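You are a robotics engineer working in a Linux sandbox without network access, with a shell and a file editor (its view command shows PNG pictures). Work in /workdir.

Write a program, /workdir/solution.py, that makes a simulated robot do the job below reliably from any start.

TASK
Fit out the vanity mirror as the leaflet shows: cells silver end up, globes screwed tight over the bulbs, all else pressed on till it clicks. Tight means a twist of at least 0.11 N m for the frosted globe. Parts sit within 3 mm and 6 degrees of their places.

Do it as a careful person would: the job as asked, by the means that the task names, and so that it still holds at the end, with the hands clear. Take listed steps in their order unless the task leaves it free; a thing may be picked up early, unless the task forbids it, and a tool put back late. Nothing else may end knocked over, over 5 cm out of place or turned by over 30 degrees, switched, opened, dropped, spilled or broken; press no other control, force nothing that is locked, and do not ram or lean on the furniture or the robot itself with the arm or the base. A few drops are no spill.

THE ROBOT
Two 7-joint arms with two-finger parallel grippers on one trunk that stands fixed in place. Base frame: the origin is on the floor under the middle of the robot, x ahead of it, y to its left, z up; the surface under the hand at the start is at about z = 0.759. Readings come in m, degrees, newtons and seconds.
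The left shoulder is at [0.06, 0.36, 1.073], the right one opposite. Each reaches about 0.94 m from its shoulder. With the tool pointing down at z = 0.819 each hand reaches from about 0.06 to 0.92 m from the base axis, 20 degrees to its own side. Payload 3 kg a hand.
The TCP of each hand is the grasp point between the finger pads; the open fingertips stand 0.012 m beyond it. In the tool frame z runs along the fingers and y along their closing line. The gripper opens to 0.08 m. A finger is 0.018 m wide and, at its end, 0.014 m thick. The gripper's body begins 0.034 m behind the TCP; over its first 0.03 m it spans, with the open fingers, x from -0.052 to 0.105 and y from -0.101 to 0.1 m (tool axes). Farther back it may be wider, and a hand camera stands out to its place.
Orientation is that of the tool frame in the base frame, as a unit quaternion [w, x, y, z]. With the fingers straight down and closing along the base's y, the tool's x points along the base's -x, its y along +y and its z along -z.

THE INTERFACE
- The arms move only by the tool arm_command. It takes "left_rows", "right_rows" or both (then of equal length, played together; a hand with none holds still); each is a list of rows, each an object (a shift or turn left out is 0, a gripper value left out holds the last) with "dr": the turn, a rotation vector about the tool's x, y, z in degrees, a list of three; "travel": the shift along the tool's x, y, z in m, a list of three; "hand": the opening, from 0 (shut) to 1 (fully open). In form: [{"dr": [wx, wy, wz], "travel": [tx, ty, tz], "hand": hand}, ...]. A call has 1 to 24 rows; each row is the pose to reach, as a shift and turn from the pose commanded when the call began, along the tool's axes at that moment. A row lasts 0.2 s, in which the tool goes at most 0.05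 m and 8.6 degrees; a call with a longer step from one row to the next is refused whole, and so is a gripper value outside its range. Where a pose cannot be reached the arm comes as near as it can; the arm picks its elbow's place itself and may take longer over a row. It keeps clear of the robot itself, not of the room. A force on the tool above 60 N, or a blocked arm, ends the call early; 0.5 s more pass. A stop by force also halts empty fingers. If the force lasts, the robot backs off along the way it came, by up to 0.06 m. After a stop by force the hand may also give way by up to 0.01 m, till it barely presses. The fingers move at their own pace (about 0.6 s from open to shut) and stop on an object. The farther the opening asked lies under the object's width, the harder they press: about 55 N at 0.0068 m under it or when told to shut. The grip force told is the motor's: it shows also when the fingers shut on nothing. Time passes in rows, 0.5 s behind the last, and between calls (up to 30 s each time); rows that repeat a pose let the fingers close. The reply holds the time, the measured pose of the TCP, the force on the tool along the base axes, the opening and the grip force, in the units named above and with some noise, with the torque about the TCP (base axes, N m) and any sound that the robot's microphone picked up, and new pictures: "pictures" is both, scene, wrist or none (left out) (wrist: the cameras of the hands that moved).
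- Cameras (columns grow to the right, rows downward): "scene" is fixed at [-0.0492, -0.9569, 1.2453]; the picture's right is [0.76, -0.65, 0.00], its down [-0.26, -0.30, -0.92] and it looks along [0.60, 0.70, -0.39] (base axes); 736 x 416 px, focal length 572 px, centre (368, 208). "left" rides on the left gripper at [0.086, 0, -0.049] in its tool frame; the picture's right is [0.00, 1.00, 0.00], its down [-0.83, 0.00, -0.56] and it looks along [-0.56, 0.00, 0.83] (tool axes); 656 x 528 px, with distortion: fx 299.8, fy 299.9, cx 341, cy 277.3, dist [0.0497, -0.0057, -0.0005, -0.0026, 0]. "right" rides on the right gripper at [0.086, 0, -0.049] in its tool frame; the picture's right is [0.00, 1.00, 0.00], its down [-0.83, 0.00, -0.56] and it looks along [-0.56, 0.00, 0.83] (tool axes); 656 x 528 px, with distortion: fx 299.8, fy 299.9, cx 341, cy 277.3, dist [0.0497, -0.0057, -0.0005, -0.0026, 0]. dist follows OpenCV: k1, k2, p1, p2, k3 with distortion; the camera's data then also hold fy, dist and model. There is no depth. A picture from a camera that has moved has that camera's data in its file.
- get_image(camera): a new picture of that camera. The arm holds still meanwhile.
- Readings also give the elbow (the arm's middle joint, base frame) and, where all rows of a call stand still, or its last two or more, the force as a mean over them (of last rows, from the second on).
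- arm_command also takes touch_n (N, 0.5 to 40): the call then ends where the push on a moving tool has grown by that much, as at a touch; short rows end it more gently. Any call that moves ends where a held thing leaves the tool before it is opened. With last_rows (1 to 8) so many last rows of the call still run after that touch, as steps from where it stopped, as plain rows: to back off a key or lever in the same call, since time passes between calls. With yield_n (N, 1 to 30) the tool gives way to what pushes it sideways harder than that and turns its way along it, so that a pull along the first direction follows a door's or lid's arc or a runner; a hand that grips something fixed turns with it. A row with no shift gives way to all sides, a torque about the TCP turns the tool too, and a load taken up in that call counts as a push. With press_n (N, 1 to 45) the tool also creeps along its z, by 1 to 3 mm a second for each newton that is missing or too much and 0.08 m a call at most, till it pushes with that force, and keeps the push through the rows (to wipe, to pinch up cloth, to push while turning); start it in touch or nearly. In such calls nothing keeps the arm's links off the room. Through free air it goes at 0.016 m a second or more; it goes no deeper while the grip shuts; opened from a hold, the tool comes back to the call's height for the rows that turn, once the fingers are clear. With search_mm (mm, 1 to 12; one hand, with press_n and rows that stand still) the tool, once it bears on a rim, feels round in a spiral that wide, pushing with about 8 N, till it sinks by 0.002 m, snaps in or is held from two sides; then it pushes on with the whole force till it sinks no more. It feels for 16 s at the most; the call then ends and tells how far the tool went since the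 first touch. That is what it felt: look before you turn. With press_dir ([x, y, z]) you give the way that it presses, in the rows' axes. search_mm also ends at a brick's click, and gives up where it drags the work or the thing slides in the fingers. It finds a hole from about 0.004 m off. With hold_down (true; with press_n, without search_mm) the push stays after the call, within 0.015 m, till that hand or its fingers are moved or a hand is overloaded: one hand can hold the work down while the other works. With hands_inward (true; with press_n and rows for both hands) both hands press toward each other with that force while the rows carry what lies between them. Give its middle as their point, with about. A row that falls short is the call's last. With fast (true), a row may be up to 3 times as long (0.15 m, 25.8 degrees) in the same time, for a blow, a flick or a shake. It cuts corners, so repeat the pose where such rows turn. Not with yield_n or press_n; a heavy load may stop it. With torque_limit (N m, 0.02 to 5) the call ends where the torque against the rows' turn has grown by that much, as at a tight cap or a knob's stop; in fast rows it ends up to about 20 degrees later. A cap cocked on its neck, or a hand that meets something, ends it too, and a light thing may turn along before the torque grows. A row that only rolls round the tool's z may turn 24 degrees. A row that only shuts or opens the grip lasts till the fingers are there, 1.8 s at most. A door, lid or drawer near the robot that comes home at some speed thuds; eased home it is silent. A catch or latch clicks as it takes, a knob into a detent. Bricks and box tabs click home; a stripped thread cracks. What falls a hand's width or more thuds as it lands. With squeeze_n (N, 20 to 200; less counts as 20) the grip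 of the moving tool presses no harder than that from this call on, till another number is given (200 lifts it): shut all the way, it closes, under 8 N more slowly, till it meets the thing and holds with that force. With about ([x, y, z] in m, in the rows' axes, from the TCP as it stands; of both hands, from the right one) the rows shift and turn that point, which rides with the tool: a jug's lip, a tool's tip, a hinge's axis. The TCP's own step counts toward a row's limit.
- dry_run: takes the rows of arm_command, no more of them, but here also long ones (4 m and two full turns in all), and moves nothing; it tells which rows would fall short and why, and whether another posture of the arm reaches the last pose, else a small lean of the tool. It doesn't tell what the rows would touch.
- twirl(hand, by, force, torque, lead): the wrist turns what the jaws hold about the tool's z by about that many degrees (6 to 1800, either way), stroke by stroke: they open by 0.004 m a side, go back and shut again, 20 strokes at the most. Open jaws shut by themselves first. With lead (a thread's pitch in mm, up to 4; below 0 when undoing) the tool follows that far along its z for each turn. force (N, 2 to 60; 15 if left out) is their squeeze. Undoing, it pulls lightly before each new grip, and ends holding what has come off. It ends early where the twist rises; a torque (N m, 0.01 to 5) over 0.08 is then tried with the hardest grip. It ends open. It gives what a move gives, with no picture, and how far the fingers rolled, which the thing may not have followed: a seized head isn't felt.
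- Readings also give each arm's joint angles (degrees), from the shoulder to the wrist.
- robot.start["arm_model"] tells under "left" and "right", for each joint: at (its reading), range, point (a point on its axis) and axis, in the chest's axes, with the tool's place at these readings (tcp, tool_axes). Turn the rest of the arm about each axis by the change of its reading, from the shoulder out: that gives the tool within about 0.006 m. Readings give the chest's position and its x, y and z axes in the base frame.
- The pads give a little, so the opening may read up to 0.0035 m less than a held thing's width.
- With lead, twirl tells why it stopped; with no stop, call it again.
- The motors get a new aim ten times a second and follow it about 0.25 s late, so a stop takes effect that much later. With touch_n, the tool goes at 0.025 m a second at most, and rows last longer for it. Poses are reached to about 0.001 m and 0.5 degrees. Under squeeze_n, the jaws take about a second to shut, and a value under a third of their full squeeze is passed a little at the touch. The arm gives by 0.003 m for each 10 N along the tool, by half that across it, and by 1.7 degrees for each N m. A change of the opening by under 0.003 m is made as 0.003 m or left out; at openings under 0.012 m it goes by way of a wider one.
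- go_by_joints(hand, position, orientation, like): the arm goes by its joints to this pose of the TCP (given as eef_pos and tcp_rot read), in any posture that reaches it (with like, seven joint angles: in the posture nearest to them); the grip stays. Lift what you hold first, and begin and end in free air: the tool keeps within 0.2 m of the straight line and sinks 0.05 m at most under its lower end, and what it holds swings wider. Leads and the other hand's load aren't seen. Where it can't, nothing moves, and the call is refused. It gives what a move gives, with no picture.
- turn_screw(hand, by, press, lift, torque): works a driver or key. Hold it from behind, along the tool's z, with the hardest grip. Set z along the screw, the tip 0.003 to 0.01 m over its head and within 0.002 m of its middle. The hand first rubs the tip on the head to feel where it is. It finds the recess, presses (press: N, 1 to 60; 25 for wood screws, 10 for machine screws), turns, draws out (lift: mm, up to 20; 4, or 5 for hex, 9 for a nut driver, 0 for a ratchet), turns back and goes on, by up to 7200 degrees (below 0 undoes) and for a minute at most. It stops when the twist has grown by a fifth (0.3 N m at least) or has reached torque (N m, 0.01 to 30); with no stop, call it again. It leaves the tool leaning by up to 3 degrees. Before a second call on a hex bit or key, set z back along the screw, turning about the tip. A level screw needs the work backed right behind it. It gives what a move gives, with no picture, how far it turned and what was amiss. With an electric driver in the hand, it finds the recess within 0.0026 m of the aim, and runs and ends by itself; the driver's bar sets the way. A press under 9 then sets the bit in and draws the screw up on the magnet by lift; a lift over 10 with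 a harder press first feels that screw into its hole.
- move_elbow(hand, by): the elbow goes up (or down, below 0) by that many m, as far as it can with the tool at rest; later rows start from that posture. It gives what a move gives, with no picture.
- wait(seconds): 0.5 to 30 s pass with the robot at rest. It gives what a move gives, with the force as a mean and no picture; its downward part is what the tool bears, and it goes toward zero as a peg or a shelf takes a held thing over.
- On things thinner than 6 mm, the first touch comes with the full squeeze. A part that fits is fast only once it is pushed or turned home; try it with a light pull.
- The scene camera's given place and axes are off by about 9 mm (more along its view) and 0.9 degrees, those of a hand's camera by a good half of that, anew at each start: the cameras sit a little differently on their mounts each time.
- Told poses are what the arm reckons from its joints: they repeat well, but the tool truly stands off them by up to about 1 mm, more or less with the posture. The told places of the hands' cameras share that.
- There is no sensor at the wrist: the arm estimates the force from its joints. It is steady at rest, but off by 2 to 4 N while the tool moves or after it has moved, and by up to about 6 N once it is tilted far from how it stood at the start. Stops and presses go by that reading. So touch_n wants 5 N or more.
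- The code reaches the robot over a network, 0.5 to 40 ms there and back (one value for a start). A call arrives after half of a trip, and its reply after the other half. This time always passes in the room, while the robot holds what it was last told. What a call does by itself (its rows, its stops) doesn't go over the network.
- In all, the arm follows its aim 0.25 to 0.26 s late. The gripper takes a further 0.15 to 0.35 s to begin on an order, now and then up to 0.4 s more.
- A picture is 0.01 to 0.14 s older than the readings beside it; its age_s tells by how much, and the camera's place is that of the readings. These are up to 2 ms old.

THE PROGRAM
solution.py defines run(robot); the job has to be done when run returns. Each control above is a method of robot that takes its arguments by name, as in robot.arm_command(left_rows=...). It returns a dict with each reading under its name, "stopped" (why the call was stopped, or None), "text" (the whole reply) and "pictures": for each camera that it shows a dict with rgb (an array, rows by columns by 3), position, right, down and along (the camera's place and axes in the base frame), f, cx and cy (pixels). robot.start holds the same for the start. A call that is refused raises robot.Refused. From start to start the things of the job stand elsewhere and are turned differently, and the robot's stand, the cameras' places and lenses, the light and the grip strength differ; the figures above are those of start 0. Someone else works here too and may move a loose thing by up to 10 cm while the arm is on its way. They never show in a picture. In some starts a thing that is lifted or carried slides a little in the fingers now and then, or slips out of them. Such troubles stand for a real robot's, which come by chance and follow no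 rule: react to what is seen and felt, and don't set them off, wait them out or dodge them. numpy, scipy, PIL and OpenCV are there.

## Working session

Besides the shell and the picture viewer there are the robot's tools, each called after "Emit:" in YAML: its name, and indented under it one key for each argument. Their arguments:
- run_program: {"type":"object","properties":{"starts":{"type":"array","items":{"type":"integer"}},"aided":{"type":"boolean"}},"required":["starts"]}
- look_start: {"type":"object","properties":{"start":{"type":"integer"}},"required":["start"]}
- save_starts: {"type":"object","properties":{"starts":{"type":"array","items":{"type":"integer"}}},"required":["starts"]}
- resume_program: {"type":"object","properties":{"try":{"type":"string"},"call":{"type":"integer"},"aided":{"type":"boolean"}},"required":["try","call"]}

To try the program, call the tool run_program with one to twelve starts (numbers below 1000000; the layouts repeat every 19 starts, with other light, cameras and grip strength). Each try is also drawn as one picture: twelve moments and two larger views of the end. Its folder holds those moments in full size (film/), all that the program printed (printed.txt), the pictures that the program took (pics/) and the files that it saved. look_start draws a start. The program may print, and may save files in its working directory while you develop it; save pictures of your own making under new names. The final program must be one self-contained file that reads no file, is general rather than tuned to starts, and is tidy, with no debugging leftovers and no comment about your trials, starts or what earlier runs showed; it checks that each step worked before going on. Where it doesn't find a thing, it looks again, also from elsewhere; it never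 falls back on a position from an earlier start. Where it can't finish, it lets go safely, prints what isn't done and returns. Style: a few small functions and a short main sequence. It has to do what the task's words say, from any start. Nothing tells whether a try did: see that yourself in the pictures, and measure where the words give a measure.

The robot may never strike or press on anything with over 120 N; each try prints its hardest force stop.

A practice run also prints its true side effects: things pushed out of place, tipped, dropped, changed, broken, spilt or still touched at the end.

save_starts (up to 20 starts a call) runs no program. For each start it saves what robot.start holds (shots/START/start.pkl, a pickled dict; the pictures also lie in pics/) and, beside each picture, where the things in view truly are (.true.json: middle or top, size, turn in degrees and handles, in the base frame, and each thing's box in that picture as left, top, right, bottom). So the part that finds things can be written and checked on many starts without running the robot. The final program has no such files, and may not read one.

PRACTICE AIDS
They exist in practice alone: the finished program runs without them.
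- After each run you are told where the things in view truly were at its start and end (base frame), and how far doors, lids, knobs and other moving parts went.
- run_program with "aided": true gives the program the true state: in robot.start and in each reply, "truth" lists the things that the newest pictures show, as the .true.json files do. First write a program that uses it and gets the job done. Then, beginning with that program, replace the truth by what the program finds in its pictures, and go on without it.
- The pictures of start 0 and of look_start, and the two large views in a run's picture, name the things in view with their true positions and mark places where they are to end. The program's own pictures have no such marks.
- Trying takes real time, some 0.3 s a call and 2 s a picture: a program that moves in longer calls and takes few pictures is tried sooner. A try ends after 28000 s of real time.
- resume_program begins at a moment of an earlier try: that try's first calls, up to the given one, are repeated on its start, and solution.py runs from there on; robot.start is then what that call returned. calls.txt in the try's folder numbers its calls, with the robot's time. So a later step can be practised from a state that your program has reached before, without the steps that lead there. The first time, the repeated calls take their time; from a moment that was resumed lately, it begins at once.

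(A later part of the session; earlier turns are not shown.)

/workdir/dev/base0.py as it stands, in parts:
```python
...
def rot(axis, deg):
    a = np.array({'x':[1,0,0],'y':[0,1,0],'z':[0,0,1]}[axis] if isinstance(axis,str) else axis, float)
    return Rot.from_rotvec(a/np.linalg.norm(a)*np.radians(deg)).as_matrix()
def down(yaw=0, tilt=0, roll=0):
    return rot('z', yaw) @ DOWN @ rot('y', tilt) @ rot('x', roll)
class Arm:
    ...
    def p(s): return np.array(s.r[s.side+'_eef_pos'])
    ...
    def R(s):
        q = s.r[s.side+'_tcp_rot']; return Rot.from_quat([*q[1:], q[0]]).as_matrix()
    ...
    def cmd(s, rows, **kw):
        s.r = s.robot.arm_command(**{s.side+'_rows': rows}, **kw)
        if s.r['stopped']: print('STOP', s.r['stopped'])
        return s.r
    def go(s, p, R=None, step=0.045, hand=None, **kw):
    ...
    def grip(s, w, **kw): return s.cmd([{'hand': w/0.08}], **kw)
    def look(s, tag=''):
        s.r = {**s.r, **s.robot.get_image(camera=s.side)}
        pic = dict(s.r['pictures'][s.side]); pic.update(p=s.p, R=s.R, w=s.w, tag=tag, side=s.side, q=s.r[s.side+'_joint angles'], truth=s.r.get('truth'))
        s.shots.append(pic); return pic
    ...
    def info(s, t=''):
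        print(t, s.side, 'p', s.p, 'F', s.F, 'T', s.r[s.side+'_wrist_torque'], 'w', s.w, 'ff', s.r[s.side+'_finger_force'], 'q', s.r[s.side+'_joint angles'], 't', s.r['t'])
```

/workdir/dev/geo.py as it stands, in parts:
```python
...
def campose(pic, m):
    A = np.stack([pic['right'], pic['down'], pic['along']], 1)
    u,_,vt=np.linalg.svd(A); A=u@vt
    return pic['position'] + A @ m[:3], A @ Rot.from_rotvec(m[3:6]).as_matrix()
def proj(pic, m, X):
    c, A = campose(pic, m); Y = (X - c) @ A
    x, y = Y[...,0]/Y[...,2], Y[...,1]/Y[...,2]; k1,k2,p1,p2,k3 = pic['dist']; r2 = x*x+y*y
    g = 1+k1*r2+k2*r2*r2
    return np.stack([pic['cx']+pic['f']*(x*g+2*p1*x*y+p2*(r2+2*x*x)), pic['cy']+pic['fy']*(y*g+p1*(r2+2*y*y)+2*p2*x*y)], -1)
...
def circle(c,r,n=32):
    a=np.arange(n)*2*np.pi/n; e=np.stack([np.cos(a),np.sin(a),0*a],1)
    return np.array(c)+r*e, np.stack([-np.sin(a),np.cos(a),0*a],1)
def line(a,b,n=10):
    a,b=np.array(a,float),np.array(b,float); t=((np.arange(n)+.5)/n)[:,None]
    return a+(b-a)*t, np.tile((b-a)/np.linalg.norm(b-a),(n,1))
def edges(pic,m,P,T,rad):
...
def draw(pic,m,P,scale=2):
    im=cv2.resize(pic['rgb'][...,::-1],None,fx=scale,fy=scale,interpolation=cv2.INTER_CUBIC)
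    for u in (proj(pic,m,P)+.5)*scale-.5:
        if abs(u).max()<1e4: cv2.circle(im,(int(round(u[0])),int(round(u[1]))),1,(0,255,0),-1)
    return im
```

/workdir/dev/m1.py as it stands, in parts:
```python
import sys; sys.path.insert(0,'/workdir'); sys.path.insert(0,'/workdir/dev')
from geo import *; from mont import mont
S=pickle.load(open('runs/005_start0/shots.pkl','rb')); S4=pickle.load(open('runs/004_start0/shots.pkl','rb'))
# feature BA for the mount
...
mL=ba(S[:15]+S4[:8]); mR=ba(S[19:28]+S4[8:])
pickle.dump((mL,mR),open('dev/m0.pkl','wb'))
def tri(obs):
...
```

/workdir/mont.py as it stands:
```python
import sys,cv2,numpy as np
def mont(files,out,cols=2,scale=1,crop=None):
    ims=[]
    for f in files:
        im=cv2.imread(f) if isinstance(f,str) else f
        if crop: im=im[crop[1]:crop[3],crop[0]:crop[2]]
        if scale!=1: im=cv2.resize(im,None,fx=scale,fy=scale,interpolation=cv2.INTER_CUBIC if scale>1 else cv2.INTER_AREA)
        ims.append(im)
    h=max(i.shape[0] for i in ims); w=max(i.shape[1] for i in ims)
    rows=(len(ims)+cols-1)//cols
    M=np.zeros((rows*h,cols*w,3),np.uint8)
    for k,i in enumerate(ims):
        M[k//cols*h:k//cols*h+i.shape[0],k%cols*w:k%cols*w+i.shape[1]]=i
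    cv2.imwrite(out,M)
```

```bash
cd /workdir; cat > dev/m2.py <<'E'
import sys; sys.path.insert(0,'/workdir'); sys.path.insert(0,'/workdir/dev')
from geo import *; from mont import mont
S=pickle.load(open('runs/005_start0/shots.pkl','rb')); S4=pickle.load(open('runs/004_start0/shots.pkl','rb'))
mL,mR=pickle.load(open('dev/m0.pkl','rb'))
pics=S[:15]+S4[:6]+S[19:28]
par=dict(X=0.5782,Y=0.180,Z=0.7905,yaw=3.0*np.pi/180,sx=0.068,sy=0.0775,ro=0.0108,rb=0.0043,zb=-0.0015,rf=0.0155,zf=-0.008,
  hx=0.0115,hy=-0.173,hz=0.008,hr=0.0075,bx=0.0235,by=0.012,sty=0.04,stz=-0.002,str=0.005,gz=-0.0115,gy0=-0.098,gy1=0.098,gx=0.088,cx=0.08,cy0=-0.193,cy1=-0.156,cz=0.003)
names=list(par)
def model(v):
    g=dict(zip(names,v)); parts=[]
    for i in (-1,1):
        for j in (-1,0,1):
            c=np.array([i*g['sx'],j*g['sy'],0])
            parts+=[circle(c,g['ro']),circle(c+[0,0,g['zb']],g['rb'],16),circle(c+[0,0,g['zf']],g['rf'])]
        parts+=[circle([i*g['hx'],g['hy'],g['hz']],g['hr'],24)]
        parts+=[line([i*g['bx'],g['hy']-g['by'],g['hz']],[i*g['bx'],g['hy']+g['by'],g['hz']]),line([-g['bx'],g['hy']+i*g['by'],g['hz']],[g['bx'],g['hy']+i*g['by'],g['hz']])]
        parts+=[line([i*g['gx'],g['gy0'],g['gz']],[i*g['gx'],g['gy1'],g['gz']],20),line([i*g['cx'],g['cy0'],g['cz']],[i*g['cx'],g['cy1'],g['cz']])]
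    for y in ('gy0','gy1'): parts+=[line([-g['gx'],g[y],g['gz']],[g['gx'],g[y],g['gz']],20)]
    for y in ('cy0','cy1'): parts+=[line([-g['cx'],g[y],g['cz']],[g['cx'],g[y],g['cz']],20)]
    parts+=[circle([0,g['sty'],g['stz']],g['str'],16)]
    P=np.vstack([p[0] for p in parts]);T=np.vstack([p[1] for p in parts]); R=Rot.from_rotvec([0,0,g['yaw']]).as_matrix()
    return P@R.T+[g['X'],g['Y'],g['Z']],T@R.T
n=len(names)
x=np.r_[list(par.values()),mL,mR,np.zeros(3*len(pics))]
def mm(x,k):
    m=(x[n:n+6] if pics[k]['side']=='left' else x[n+6:n+12]).copy(); m[:3]+=x[n+12+3*k:n+15+3*k]; return m
for rad in (6,6,4,4,3,2,2,2):
    P,T=model(x[:n]); E=[edges(p,mm(x,k),P,T,rad) for k,p in enumerate(pics)]
    def res(x):
        P,_=model(x[:n]); o=[((proj(p,mm(x,k),P[ok])-q[ok])*nn[ok]).sum(1) for k,(p,(q,nn,ok)) in enumerate(zip(pics,E))]
        r=np.concatenate(o); c=rad/5; r=np.sign(r)*c*np.sqrt(np.log1p((r/c)**2))
        return np.r_[r,x[n+12:]/0.0005]
    x=least_squares(res,x,x_scale=1e-3,max_nfev=6).x; print(rad,np.median(abs(res(x))))
print({k:round(v*1000,2) for k,v in zip(names,x)}); print(x[n:n+12]*1000); print(x[n+12:].reshape(-1,3).T*1000)
pickle.dump((x[n:n+6],x[n+6:n+12]),open('dev/m1.pkl','wb'))
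P,T=model(x[:n])
mont([draw(pics[k],mm(x,k),P,2)[:800] for k in (1,12,13,10)],'v/a.png',2,0.75)
E
time python3 dev/m2.py
```

```text
6 0.56667624978239
6 0.3931080201316407
4 0.3063252749959585
4 0.29906443413575146
3 0.2683861566838468
2 0.2376133891759133
2 0.23694096525410543
2 0.23640990480133123
{'X': np.float64(579.67), 'Y': np.float64(181.02), 'Z': np.float64(792.17), 'yaw': np.float64(55.49), 'sx': np.float64(69.06), 'sy': np.float64(78.04), 'ro': np.float64(9.95), 'rb': np.float64(4.28), 'zb': np.float64(-1.55), 'rf': np.float64(14.73), 'zf': np.float64(-10.33), 'hx': np.float64(11.5), 'hy': np.float64(-173.62), 'hz': np.float64(6.23), 'hr': np.float64(7.28), 'bx': np.float64(23.13), 'by': np.float64(11.6), 'sty': np.float64(39.03), 'stz': np.float64(-5.55), 'str': np.float64(7.07), 'gz': np.float64(-11.03), 'gy0': np.float64(-98.0), 'gy1': np.float64(92.02), 'gx': np.float64(88.98), 'cx': np.float64(79.76), 'cy0': np.float64(-192.09), 'cy1': np.float64(-155.11), 'cz': np.float64(0.76)}
[-0.4152 -3.5011 10.5112  2.2255 11.8559  6.9631 -3.7484  1.2236  4.9323  1.581   3.6143  0.9709]
[[ 0.0144 -0.2043 -0.0671 -0.1468  0.0359  0.4058 -0.0545  0.2804  0.1423 -0.0222  0.0024 -0.1508  0.0217 -0.4689  0.3471  0.0593  0.007   0.2025 -0.0486  0.109  -0.4594 -0.0109  0.0292 -0.3229
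  -0.1773  0.0725  0.2344  0.1194 -0.0597  0.1169]
 [-0.2878 -0.0434 -0.0882  0.1779  0.0803  0.1153  0.011   0.0431 -0.1426  0.0532  0.0819 -0.0319  0.1804  0.1318  0.1652 -0.0216  0.1696 -0.008  -0.045  -0.0734 -0.4633  0.0433  0.1637 -0.1938
  -0.1985 -0.0243  0.2693 -0.0018 -0.0998  0.04  ]
 [-0.0674 -0.1935  0.1143  0.2484 -0.1646 -0.0828  0.108  -0.0925  0.0608 -0.1392  0.1347  0.1634 -0.1182 -0.2828  0.1831  0.1542 -0.2185  0.1333  0.1901  0.3121 -0.4442  0.107  -0.0314  0.0061
  -0.3053  0.189   0.0409 -0.0695 -0.0614  0.1242]]
real	0m21.915s
user	0m31.362s
sys	0m0.392s
```

View /workdir/v/a.png

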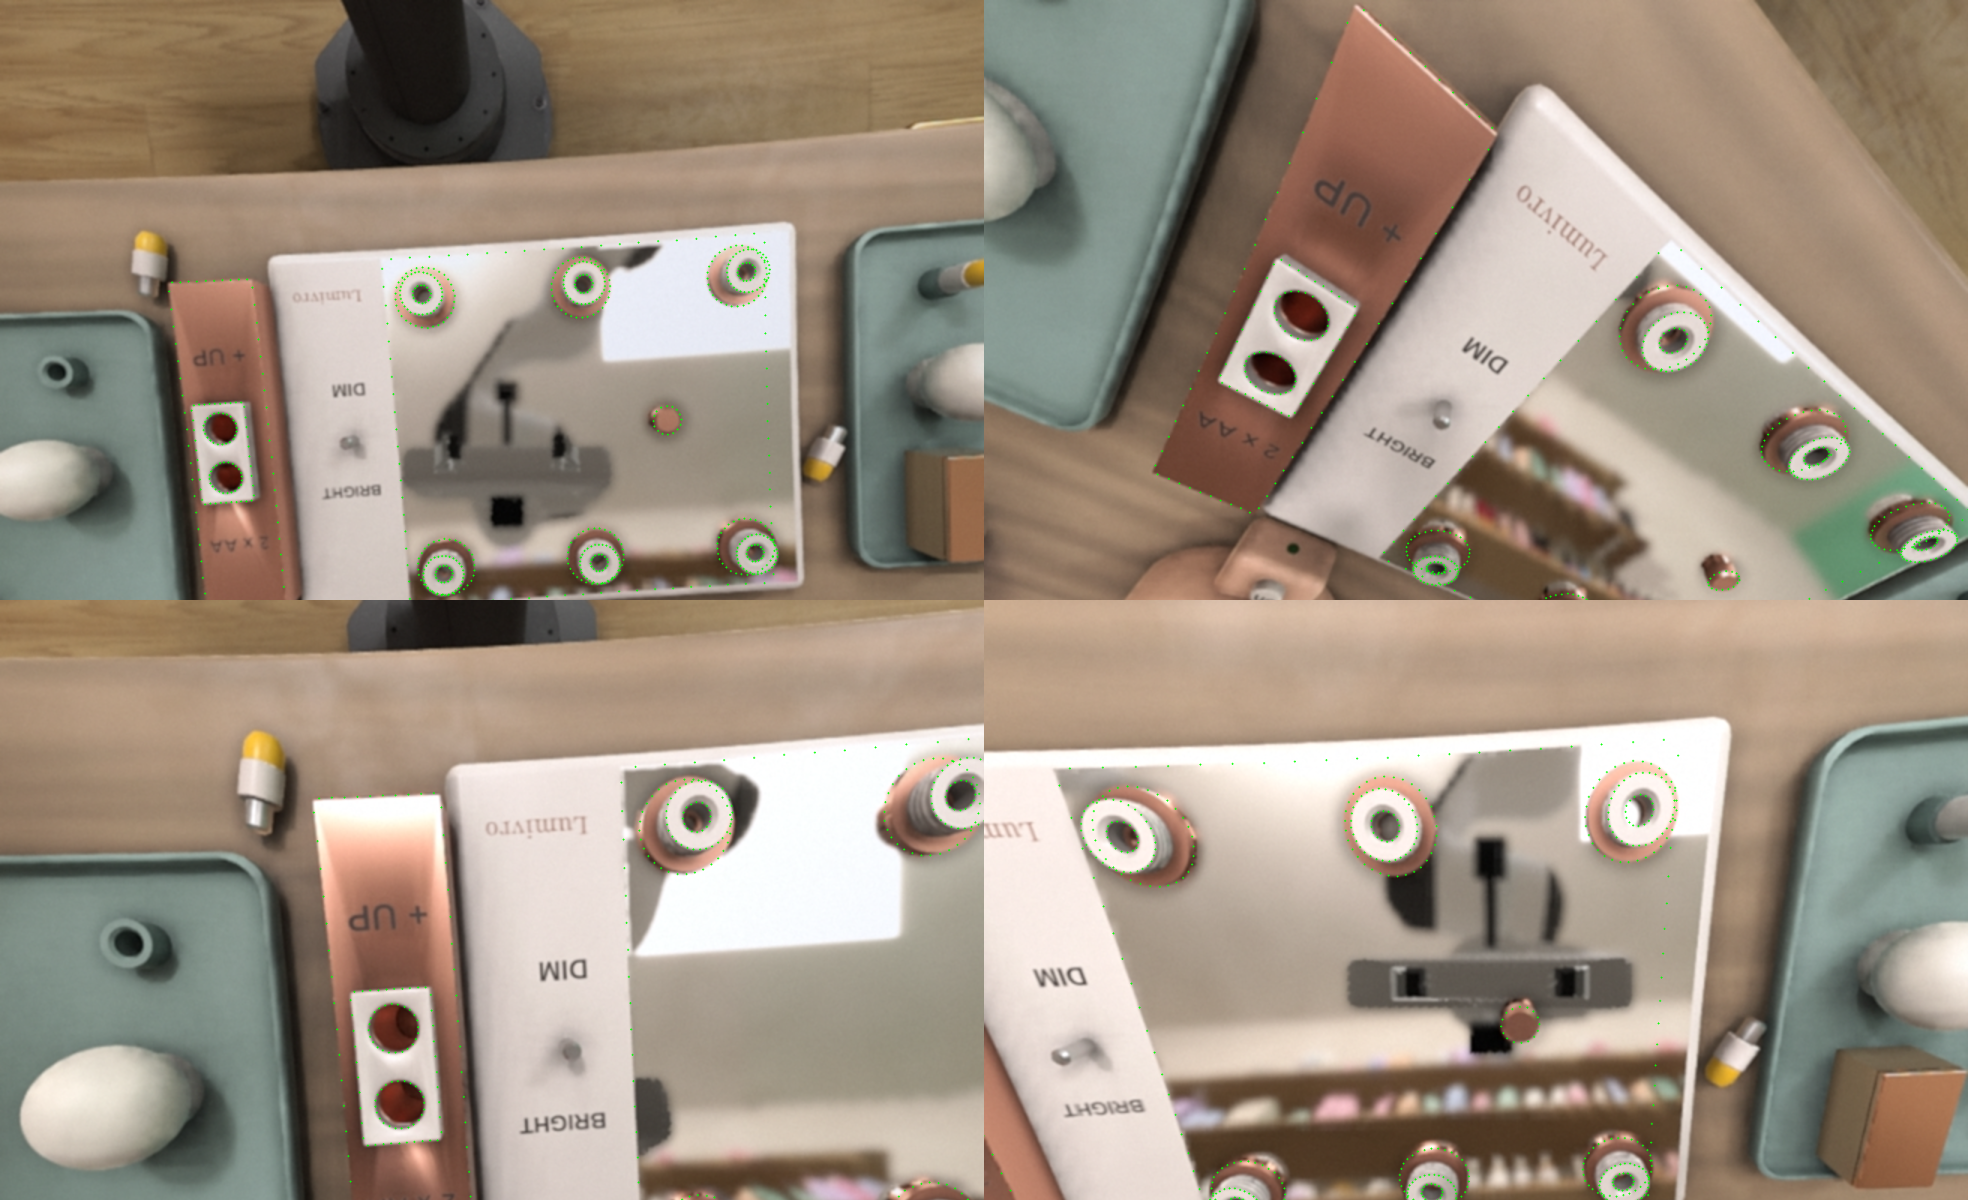

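```bash
cd /workdir; cat > dev/m3.py <<'E'
import sys; sys.path.insert(0,'/workdir'); sys.path.insert(0,'/workdir/dev')
from geo import *; from mont import mont
S=pickle.load(open('runs/005_start0/shots.pkl','rb')); S4=pickle.load(open('runs/004_start0/shots.pkl','rb'))
mL,mR=pickle.load(open('dev/m1.pkl','rb')); M={'left':mL,'right':mR}
def ortho(p,o,a,b,ra,rb,res=0.0001):
    A,B=np.meshgrid(np.arange(ra[0],ra[1],res),np.arange(rb[0],rb[1],res))
    uv=proj(p,M[p['side']],o+A[...,None]*a+B[...,None]*b).astype(np.float32)
    im=cv2.remap(p['rgb'][...,::-1].copy(),uv[...,0],uv[...,1],cv2.INTER_CUBIC)
    for k in range(int(np.ceil(ra[0]*200)),int(ra[1]*200)+1):
        for l in range(int(np.ceil(rb[0]*200)),int(rb[1]*200)+1):
            cv2.circle(im,(int(round((k/200-ra[0])/res)),int(round((l/200-rb[0])/res))),3 if k==l==0 else 1,(0,255,0) if k and l else (0,0,255),-1)
    return im
O=np.array([0.57967,0.18102,0.79217]); R=Rot.from_rotvec([0,0,0.05549]).as_matrix()
def side(p,c,r=0.02,zr=(-0.02,0.02)):
    cam,_=campose(p,M[p['side']]); d=c-cam; a=np.cross(d,[0,0,1]); a/=np.linalg.norm(a)
    return ortho(p,c,a,np.array([0,0,-1.]),(-r,r),zr)
if __name__=='__main__':
    ims=[]
    for k in (18,31,17,30):
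        p=S[k]; T=p['R']; ims.append(ortho(p,p['p']+T[:,0]*0.0087,T[:,1],-T[:,2],(-0.02,0.02),(-0.02,0.02)))
    sh=O+R@[0,-0.120,0]; st=O+R@[0,0.039,0]
    ims+=[side(p,sh) for p in (S[14],S4[4],S[4],S[3])]+[side(p,st) for p in (S[14],S4[4],S4[6],S[27])]
    ims+=[side(S[14],O+R@[-0.069,0,0]),side(S4[6],np.array([0.5088,0.367,0.78])),side(S4[9],np.array([0.546,-0.198,0.772])),side(S4[6],np.array([0.561,0.37,0.784]))]
    mont(ims,'v/a.png',4,1)
E
python3 dev/m3.py
```

```text
(no output)
```

View /workdir/v/a.png

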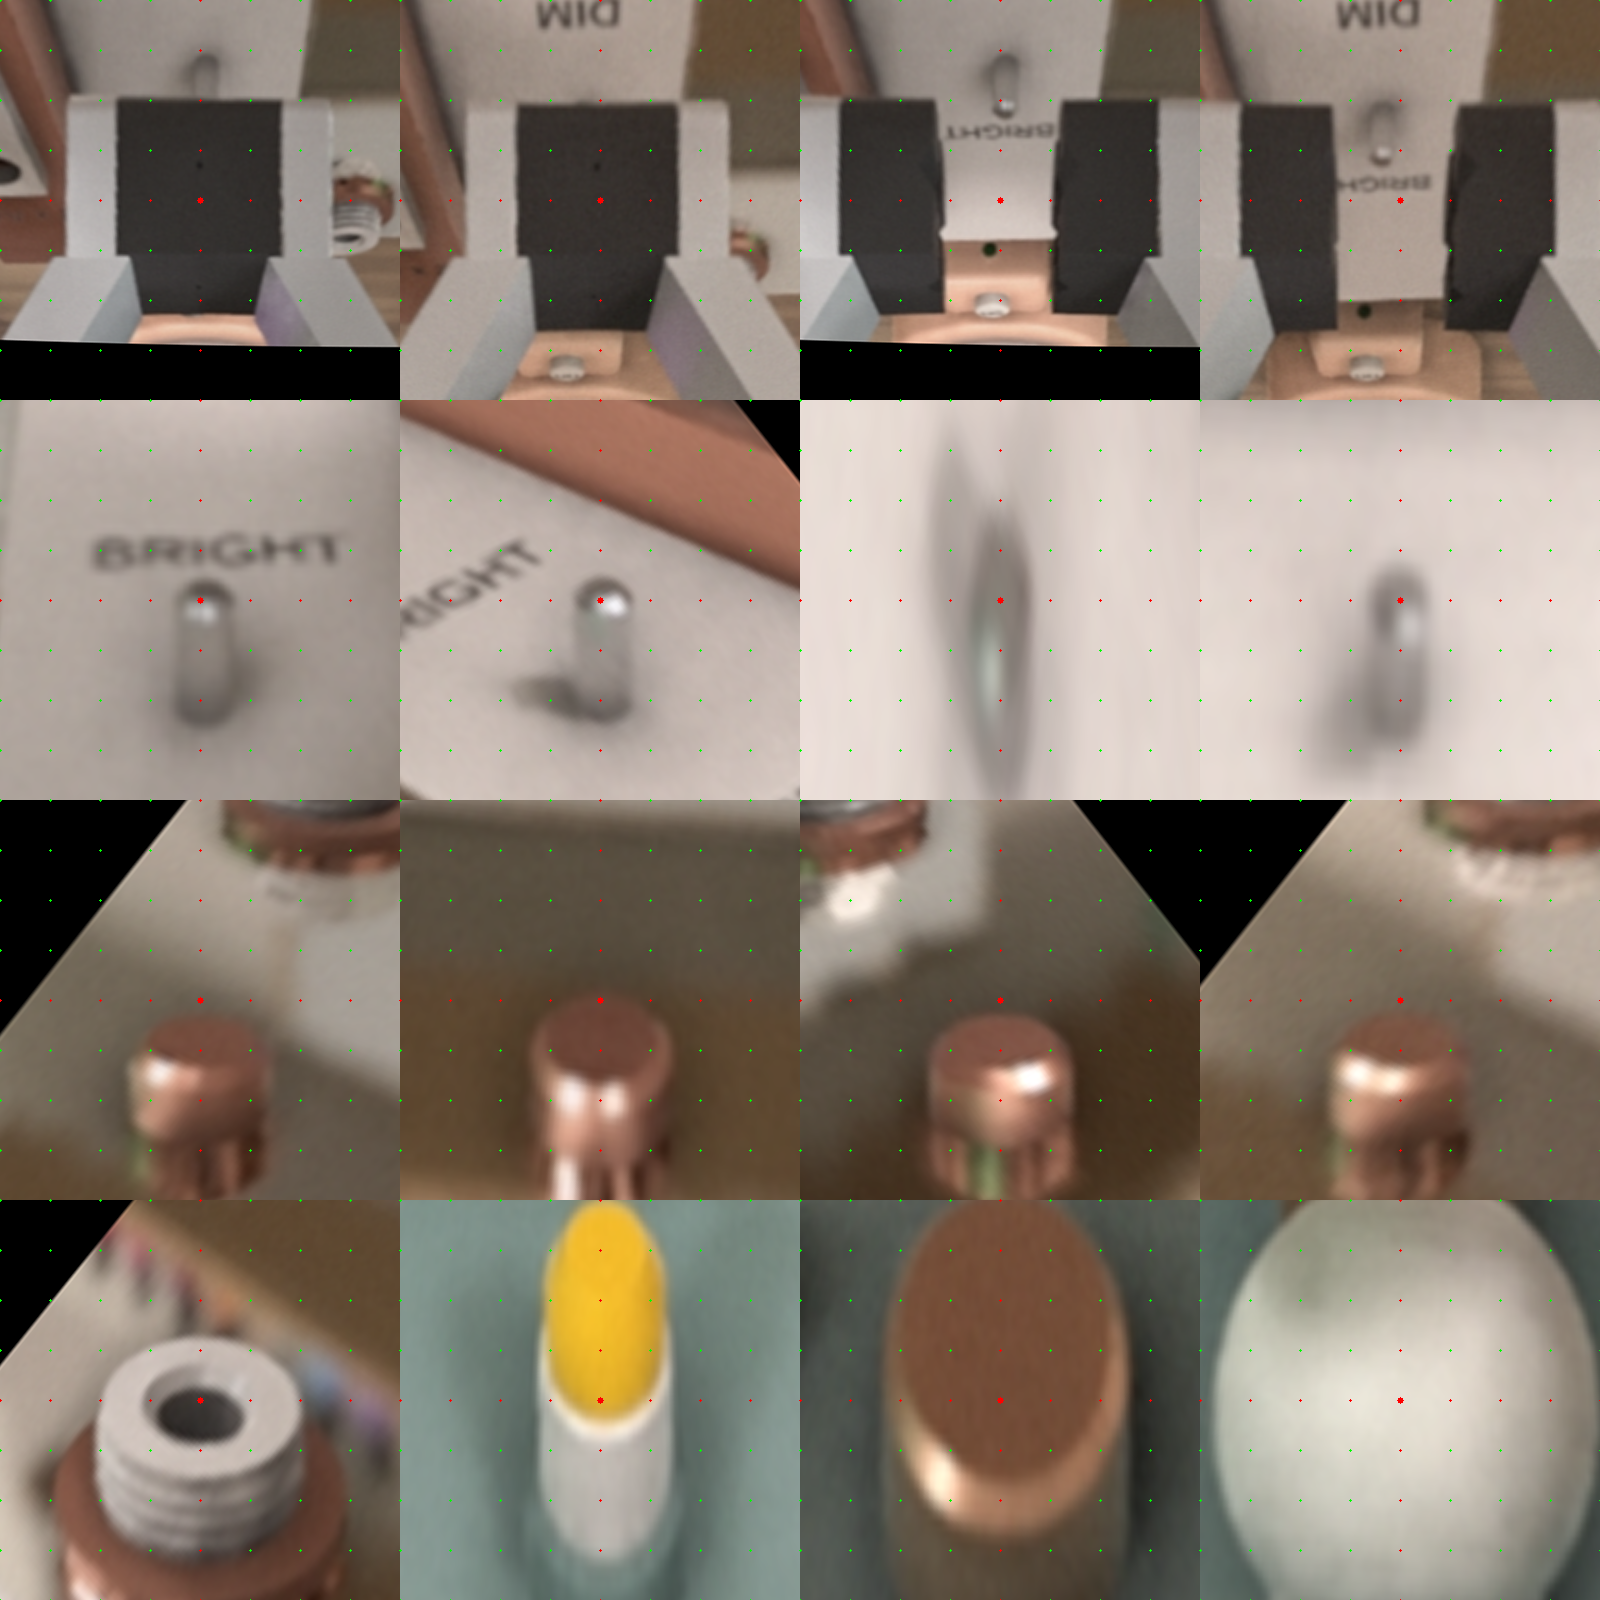

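```bash
cd /workdir; grep -ho '"name": "magnifying mirror"[^}]*' shots/9/pics/*.true.json | head -1; python3 - <<'E'
import sys; sys.path.insert(0,'/workdir/dev')
from m3 import *
for z in (0.776,0.778,0.780):
    print(z,onz(S4[10],mR,(346,294),z),onz(S4[9],mR,(341,425),z),onz(S4[8],mR,(324,357),z))
print(onz(S4[7],mL,(407,324),0.8145), onz(S4[6],mL,(456,457),0.8145))
E
cat > dev/e3.py <<'E'
O=np.array([0.57967,0.18102,0.79217]); FR=rot('z',3.18)
def W(x,y,z): return O+FR@np.array([x,y,z])/1000
def extra(r): return [l for l in r['text'].split('\n') if not l.startswith(('left','right','chest','t:'))]
def fine(a,p,R=None):
    a.go(p,R); a.cmd([{}]); a.go(p,R); 
def descend(a,dist,step=0.002,lim=30):
    F0=a.F
    for k in range(int(dist/step)):
        a.cmd([{'travel':[0,0,step]},{'travel':[0,0,step]},{'travel':[0,0,step]}]); print('  z %.1f'%((a.p[2]-O[2])*1000),'dF',a.F-F0,'w',a.w,extra(a.r))
        if (a.F-F0)[2]>lim or a.r['stopped']: break
def pick(a,p,R,w,sq=None):
    a.go(np.array([p[0],p[1],0.90]),R,hand=w/0.08); fine(a,np.array(p)+[0,0,0.03],R); a.go(p,R,step=0.02)
    a.grip(0,**({'squeeze_n':sq} if sq else {})); a.info('gripped'); a.go(np.array([p[0],p[1],0.90]),R); a.info('lifted'); a.look('held')
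def run(robot):
    L, Rr = Arm(robot,'left'), Arm(robot,'right')
    Rr.go([0.40,-0.35,1.1]); R=down(3.18)
    L.go(W(-40,-120,30),R,hand=0); L.go(W(-40,-120,8),R); L.info()
    descend(L,0.012,0.001,10)
    L.go(W(-40,-120,100),R)
    pick(L,[0.598,0.43,0.810],R,0.04)
    L.go(W(11.5,-173.6,100),R); fine(L,W(11.5,-173.6,7+46+5),R); L.look('above'); L.info()
    descend(L,0.07,0.003,35); L.look('in')
    L.grip(0.03); L.info(); print(extra(L.r)); L.go(W(11.5,-173.6,100),R); L.look('after')
    print([t for t in L.r['truth'] if 'cell' in t['name']])
    pick(L,[0.48,0.555,0.810],R,0.04)
    L.go(W(-11.5,-173.6,100),R); fine(L,W(-11.5,-173.6,7+46+5),R); L.info()
    L.cmd([{'travel':[0,0,0.005*k]} for k in range(1,12)],touch_n=8); L.info(); print(L.r['text'])
    L.cmd([{}]*8,press_n=30); L.info(); print(extra(L.r))
    L.grip(0.03); L.go(W(11.5,-173.6,100),R); L.look('after')
    print([t for t in L.r['truth'] if 'cell' in t['name']])
    pick(L,[0.622,0.373,0.783],R,0.06)
    L.go(W(0,-173.6,100),R); fine(L,W(0,-173.6,50),R); L.look('above'); L.info()
    descend(L,0.05,0.002,40); L.look('in')
    L.grip(0.05); L.go(W(11.5,-173.6,100),R); L.look('after')
    print([t for t in L.r['truth'] if 'cover' in t['name']])
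    pickle.dump(L.shots+Rr.shots, open('shots.pkl','wb'))
E
cat dev/base0.py dev/e3.py > solution.py
```

```text
"name": "magnifying mirror", "centre": [0.634, -0.091, 0.776], "size": [0.048, 0.048, 0.016], "yaw": -79.0, "tilt": 0, "foot_top_z": [0.768, 0.784], "box": [-17, 146, 24, 192]
0.776 [[ 0.6692 -0.2007  0.776 ]] [[ 0.6682 -0.2003  0.776 ]] [[ 0.6671 -0.2007  0.776 ]]
0.778 [[ 0.6677 -0.2007  0.778 ]] [[ 0.6647 -0.2003  0.778 ]] [[ 0.6649 -0.2006  0.778 ]]
0.78 [[ 0.6662 -0.2007  0.78  ]] [[ 0.6613 -0.2004  0.78  ]] [[ 0.6626 -0.2004  0.78  ]]
[[0.5963 0.4293 0.8145]] [[0.5933 0.4284 0.8145]]
```

Emit:
run_program:
  starts: [0]
  aided: true

```text
start 0: the program ran to its end; ended at 120 s after 108 calls; force stops 1, the hardest at 78 N; side effects: none; picture: runs/006_start0/film.png
truly, at the start (base frame, m): vanity mirror frame middle [0.581, 0.14, 0.779], turned -87.0 degrees; battery cell middle [0.48, 0.555, 0.789], turned 54.0 degrees; battery cell middle [0.598, 0.43, 0.789], turned 81.0 degrees; small bulb middle [0.674, -0.142, 0.771], turned -76.0 degrees; small bulb middle [0.597, 0.314, 0.766], turned -26.0 degrees; small bulb middle [0.496, -0.042, 0.766], turned 170.0 degrees; small bulb middle [0.509, 0.367, 0.78], turned -87.0 degrees; small bulb middle [0.538, -0.156, 0.771], turned 72.0 degrees; frosted globe middle [0.552, 0.529, 0.784], turned -87.0 degrees; frosted globe middle [0.602, -0.083, 0.784], turned -88.0 degrees; frosted globe middle [0.556, 0.449, 0.784], turned -87.0 degrees; frosted globe middle [0.605, -0.163, 0.784], turned -88.0 degrees; frosted globe middle [0.561, 0.37, 0.784], turned -87.0 degrees; frosted globe middle [0.572, -0.265, 0.784], turned 13.0 degrees; battery cover middle [0.622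, 0.373, 0.776], turned -87.0 degrees; dimmer knob middle [0.546, -0.198, 0.772], turned -134.0 degrees
truly, at the end (base frame, m): vanity mirror frame middle [0.582, 0.14, 0.779], turned -86.0 degrees; small bulb middle [0.674, -0.142, 0.771], turned -76.0 degrees; small bulb middle [0.496, -0.042, 0.766], turned 170.0 degrees; small bulb middle [0.509, 0.367, 0.78], turned -87.0 degrees; small bulb middle [0.538, -0.156, 0.771], turned 72.0 degrees; frosted globe middle [0.552, 0.529, 0.784], turned -87.0 degrees; frosted globe middle [0.602, -0.083, 0.784], turned -88.0 degrees; frosted globe middle [0.556, 0.449, 0.784], turned -87.0 degrees; frosted globe middle [0.605, -0.163, 0.784], turned -88.0 degrees; frosted globe middle [0.561, 0.37, 0.784], turned -87.0 degrees; frosted globe middle [0.572, -0.265, 0.784], turned 13.0 degrees; battery cover middle [0.59, 0.007, 0.805], turned -87.0 degrees; dimmer knob middle [0.546, -0.198, 0.772], turned -134.0 degrees; magnifying mirror middle [0.669, -0.2, 0.772], turned -88.0 degrees; brush washer button middle [0.716, 0.058, 0.789], slid to -0.0 (shut 0.0, open 0.004); brush washer disc middle [0.781, 0.061, 0.802], turned to 0.0 degrees (shut 0.0, open 360.0)
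truly, parts that move: brush washer button slides from 0 (shut) to 4 (open) mm: -0 at the start, -0 to -0 on the way, -0 at the end; brush washer disc turns from 0 (shut) to 360 (open) degrees: 0 at the start, 0 to 0 on the way, 0 at the end
, 0.0003, 1.073]
chest axes: [[1.0, 0.0, 0.0], [0.0, 1.0, 0.0], [0.0, 0.0, 1.0]]
stopped in row 10 (left hand): the force on the tool changed by as much as was asked; the commanded pose now lies on the row's line, as far along as the tool got
 left p [0.5776 0.0064 0.8116] F [-14.8  10.5  30.9] T [-0.03, 0.44, -0.08] w 0.0131 ff 55.2 q [25.9, 35.7, 8.6, 109.2, -8.6, 35.7, 42.9] t 79.1
[]
[{'name': 'battery cell', 'centre': [0.578, 0.007, 0.788], 'size': [0.014, 0.014, 0.05], 'yaw': 55.0, 'tilt': 0, 'foot_top_z': [0.763, 0.814]}, {'name': 'battery cell', 'centre': [0.601, 0.009, 0.788], 'size': [0.014, 0.014, 0.05], 'yaw': 81.0, 'tilt': 0, 'foot_top_z': [0.763, 0.814]}]
gripped left p [0.6218 0.3721 0.7826] F [-1.2 -2.3 -1.3] T [0.14, -0.13, 0.13] w 0.0299 ff 54.9 q [-2.6, 31.2, 1.2, 123.3, -1.1, 25.7, 2.3] t 88.7
lifted left p [0.6224 0.3727 0.9006] F [-1.  -0.4 -3.5] T [0.09, -0.2, -0.09] w 0.0299 ff 55.3 q [-2.5, 16.3, 1.3, 124.4, -0.9, 39.3, 2.6] t 89.8
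 left p [0.5892 0.0079 0.8427] F [-0.8 -1.  -1.8] T [0.14, -0.05, -0.03] w 0.0299 ff 54.7 q [25.3, 33.2, 8.8, 107.5, -8.0, 40.1, 42.0] t 94.4
  z 47.7 dF [ 0.   0.4 -0.5] w 0.0299 []
  z 45.3 dF [-0.4  0.1 -0.4] w 0.0299 []
  z 43.7 dF [-0.1 -0.5 -0.6] w 0.0299 []
  z 41.7 dF [ 0.  -1.  -0.3] w 0.0299 []
  z 39.7 dF [ 0.2 -0.7  0.4] w 0.0299 []
  z 37.7 dF [-0.8 -0.4  0.5] w 0.0299 []
  z 35.8 dF [-0.6 -0.1  0.9] w 0.0299 []
  z 33.7 dF [-0.8  0.   0.3] w 0.0299 []
  z 31.5 dF [-0.9 -0.4  0.5] w 0.0299 []
  z 29.4 dF [-1.2  0.2  0.7] w 0.0299 []
  z 27.3 dF [-1.1  0.6  0.8] w 0.0299 []
  z 25.3 dF [-0.9  1.1  0.3] w 0.0299 []
  z 24.8 dF [-1.6  1.4  1.4] w 0.0299 []
  z 24.6 dF [-3.1  2.8  6.8] w 0.0299 []
  z 24.6 dF [-3.5  3.2  8.6] w 0.0299 []
  z 24.5 dF [-5.3  2.3 12.1] w 0.0299 []
  z 24.4 dF [-6.8  4.  16.3] w 0.0299 []
  z 24.0 dF [-7.4  6.3 22.1] w 0.0299 []
  z 23.6 dF [-6.8  5.  23.9] w 0.0299 []
  z 23.2 dF [-6.9  5.2 25.3] w 0.0299 []
STOP stopped in row 3 (left hand): the force on the tool passed its limit at 78 N (the readings are from after the stop); the commanded pose is now the measured one
  z 17.8 dF [-1.8  0.2 -1.9] w 0.0299 ['heard: snap', 'stops so far: 1, the hardest at 78 N', 'stopped in row 3 (left hand): the force on the tool passed its limit at 78 N (the readings are from after the stop); the commanded pose is now the measured one']
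[{'name': 'battery cover', 'centre': [0.59, 0.007, 0.805], 'size': [0.03, 0.053, 0.024], 'yaw': -87.0, 'tilt': 0, 'foot_top_z': [0.793, 0.817]}]
```

```bash
cd /workdir; head -48 runs/006_start0/printed.txt | cut -c1-170; python3 -c "
from mont import *
import pickle
S=pickle.load(open('runs/006_start0/shots.pkl','rb'))
ims=[s['rgb'][...,::-1].copy() for s in S]
print([(i,s['tag']) for i,s in enumerate(S)])
mont(ims,'v/a.png',4,1,(120,200,560,528))
"
```

```text
 left p [0.5461 0.0594 0.8008] F [-1.4 -3.  -0.3] T [0.21, -0.11, 0.16] w 0.0 ff 39.1 q [24.2, 30.0, 7.1, 121.9, -7.2, 28.3, 39.7] t 3.9
  z 7.6 dF [ 0.2  0.2 -0.3] w 0.0 []
  z 6.1 dF [ 0.2  0.2 -0.7] w 0.0 []
  z 5.4 dF [-0.3  0.2 -0.5] w 0.0 []
  z 4.2 dF [-0.4  0.4 -0.6] w 0.0 []
  z 3.3 dF [-0.3  0.3  0. ] w 0.0 []
  z 2.3 dF [-0.5  0.8 -0.1] w 0.0 []
  z 1.4 dF [-0.5  0.6  0.1] w 0.0 []
  z 1.3 dF [-0.4  0.5  2.5] w 0.0 []
  z 1.3 dF [-1.5  1.3  5.4] w 0.0 []
  z 1.3 dF [-2.3  1.7  7.5] w 0.0 []
  z 1.3 dF [-3.   2.1  9.9] w 0.0 []
  z 1.3 dF [-3.9  2.4 11.9] w 0.0 []
gripped left p [0.5981 0.4297 0.8104] F [-1.1 -2.3 -1.1] T [0.25, -0.14, 0.0] w 0.0131 ff 55.2 q [-4.7, 25.1, -2.5, 128.5, 3.0, 26.1, -6.2] t 25.2
lifted left p [0.5978 0.4295 0.8994] F [-2.6 -1.2 -3. ] T [0.26, -0.41, -0.05] w 0.0131 ff 55.1 q [-3.6, 13.6, -3.6, 129.0, 0.7, 37.4, -4.4] t 26.1
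 left p [0.6008 0.0082 0.8504] F [-0.9 -1.8 -2. ] T [0.19, -0.14, -0.08] w 0.0131 ff 55.4 q [26.1, 33.5, 7.4, 105.5, -5.8, 41.4, 40.2] t 31.2
  z 55.2 dF [-0.6  0.2 -0.4] w 0.0131 []
  z 52.1 dF [-0.3  0.2  0.1] w 0.0131 []
  z 49.1 dF [0.1 1.1 0.3] w 0.0131 []
  z 46.0 dF [-0.8  1.4 -0.2] w 0.0131 []
  z 43.6 dF [-1.3  1.5 -0.2] w 0.0131 []
  z 40.3 dF [-1.3  1.1 -0.7] w 0.0131 []
  z 37.2 dF [-1.8  0.2 -0.5] w 0.0131 []
  z 34.2 dF [-1.8  0.6 -1.2] w 0.0131 []
  z 31.2 dF [-1.8  0.5 -1.3] w 0.0131 []
  z 28.7 dF [-1.   0.3 -1.3] w 0.0131 []
  z 25.2 dF [ 0.2  0.8 -0.7] w 0.0131 []
  z 22.2 dF [-0.5  1.5  0. ] w 0.0131 []
  z 19.5 dF [0.7 0.6 0.7] w 0.0131 []
  z 19.5 dF [-0.9  1.2  5.6] w 0.0131 []
  z 19.5 dF [-5.4  4.7 13.1] w 0.0131 []
  z 19.5 dF [-4.7  4.  17.6] w 0.0131 []
  z 19.5 dF [-6.2  6.  24.5] w 0.0131 []
  z 19.5 dF [-8.9  8.9 28.8] w 0.0131 []
  z 19.5 dF [-10.6   6.7  33.9] w 0.0131 []
  z 19.5 dF [-18.   11.1  41.7] w 0.0131 []
 left p [0.6009 0.0079 0.8116] F [-2.4 -0.8 -1.9] T [0.06, -0.23, -0.02] w 0.0302 ff 0.1 q [26.7, 37.9, 6.6, 104.8, -6.5, 37.7, 40.6] t 55.5
[]
[{'name': 'battery cell', 'centre': [0.48, 0.555, 0.789], 'size': [0.014, 0.014, 0.05], 'yaw': 54.0, 'tilt': 0, 'foot_top_z': [0.764, 0.815]}, {'name': 'battery cell', 'c
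gripped left p [0.4796 0.5551 0.8097] F [-1.7 -1.7 -2.2] T [0.29, -0.21, 0.14] w 0.013 ff 55.3 q [-13.7, 17.0, -9.7, 143.9, 9.7, 19.5, -29.3] t 65.7
lifted left p [0.4809 0.5549 0.8995] F [-1.9 -0.4 -3.3] T [-0.03, -0.19, -0.19] w 0.0131 ff 54.7 q [-11.1, 2.9, -13.5, 144.3, 1.0, 32.7, -22.2] t 67.6
 left p [0.5775 0.0061 0.8498] F [-0.7 -2.5 -2. ] T [0.31, -0.17, -0.1] w 0.0131 ff 54.4 q [25.6, 31.1, 9.2, 110.1, -8.1, 39.3, 42.7] t 74.5
STOP stopped in row 10 (left hand): the force on the tool changed by as much as was asked; the commanded pose now lies on the row's line, as far along as the tool got
 left p [0.5775 0.0063 0.8117] F [-0.9 -1.9 -3.2] T [0.22, 0.04, 0.1] w 0.0131 ff 55.1 q [26.2, 35.5, 8.4, 109.5, -9.0, 35.5, 43.3] t 77.0
t: 77.0
left_eef_pos: [0.5775, 0.0063, 0.8117]
left_tcp_rot: [0.003, -0.025, 1.0, 0.002]
left_contact_force: [-0.9, -1.9, -3.2]
[(0, 'held'), (1, 'above'), (2, 'in'), (3, 'after'), (4, 'held'), (5, 'after'), (6, 'held'), (7, 'above'), (8, 'in'), (9, 'after')]
```

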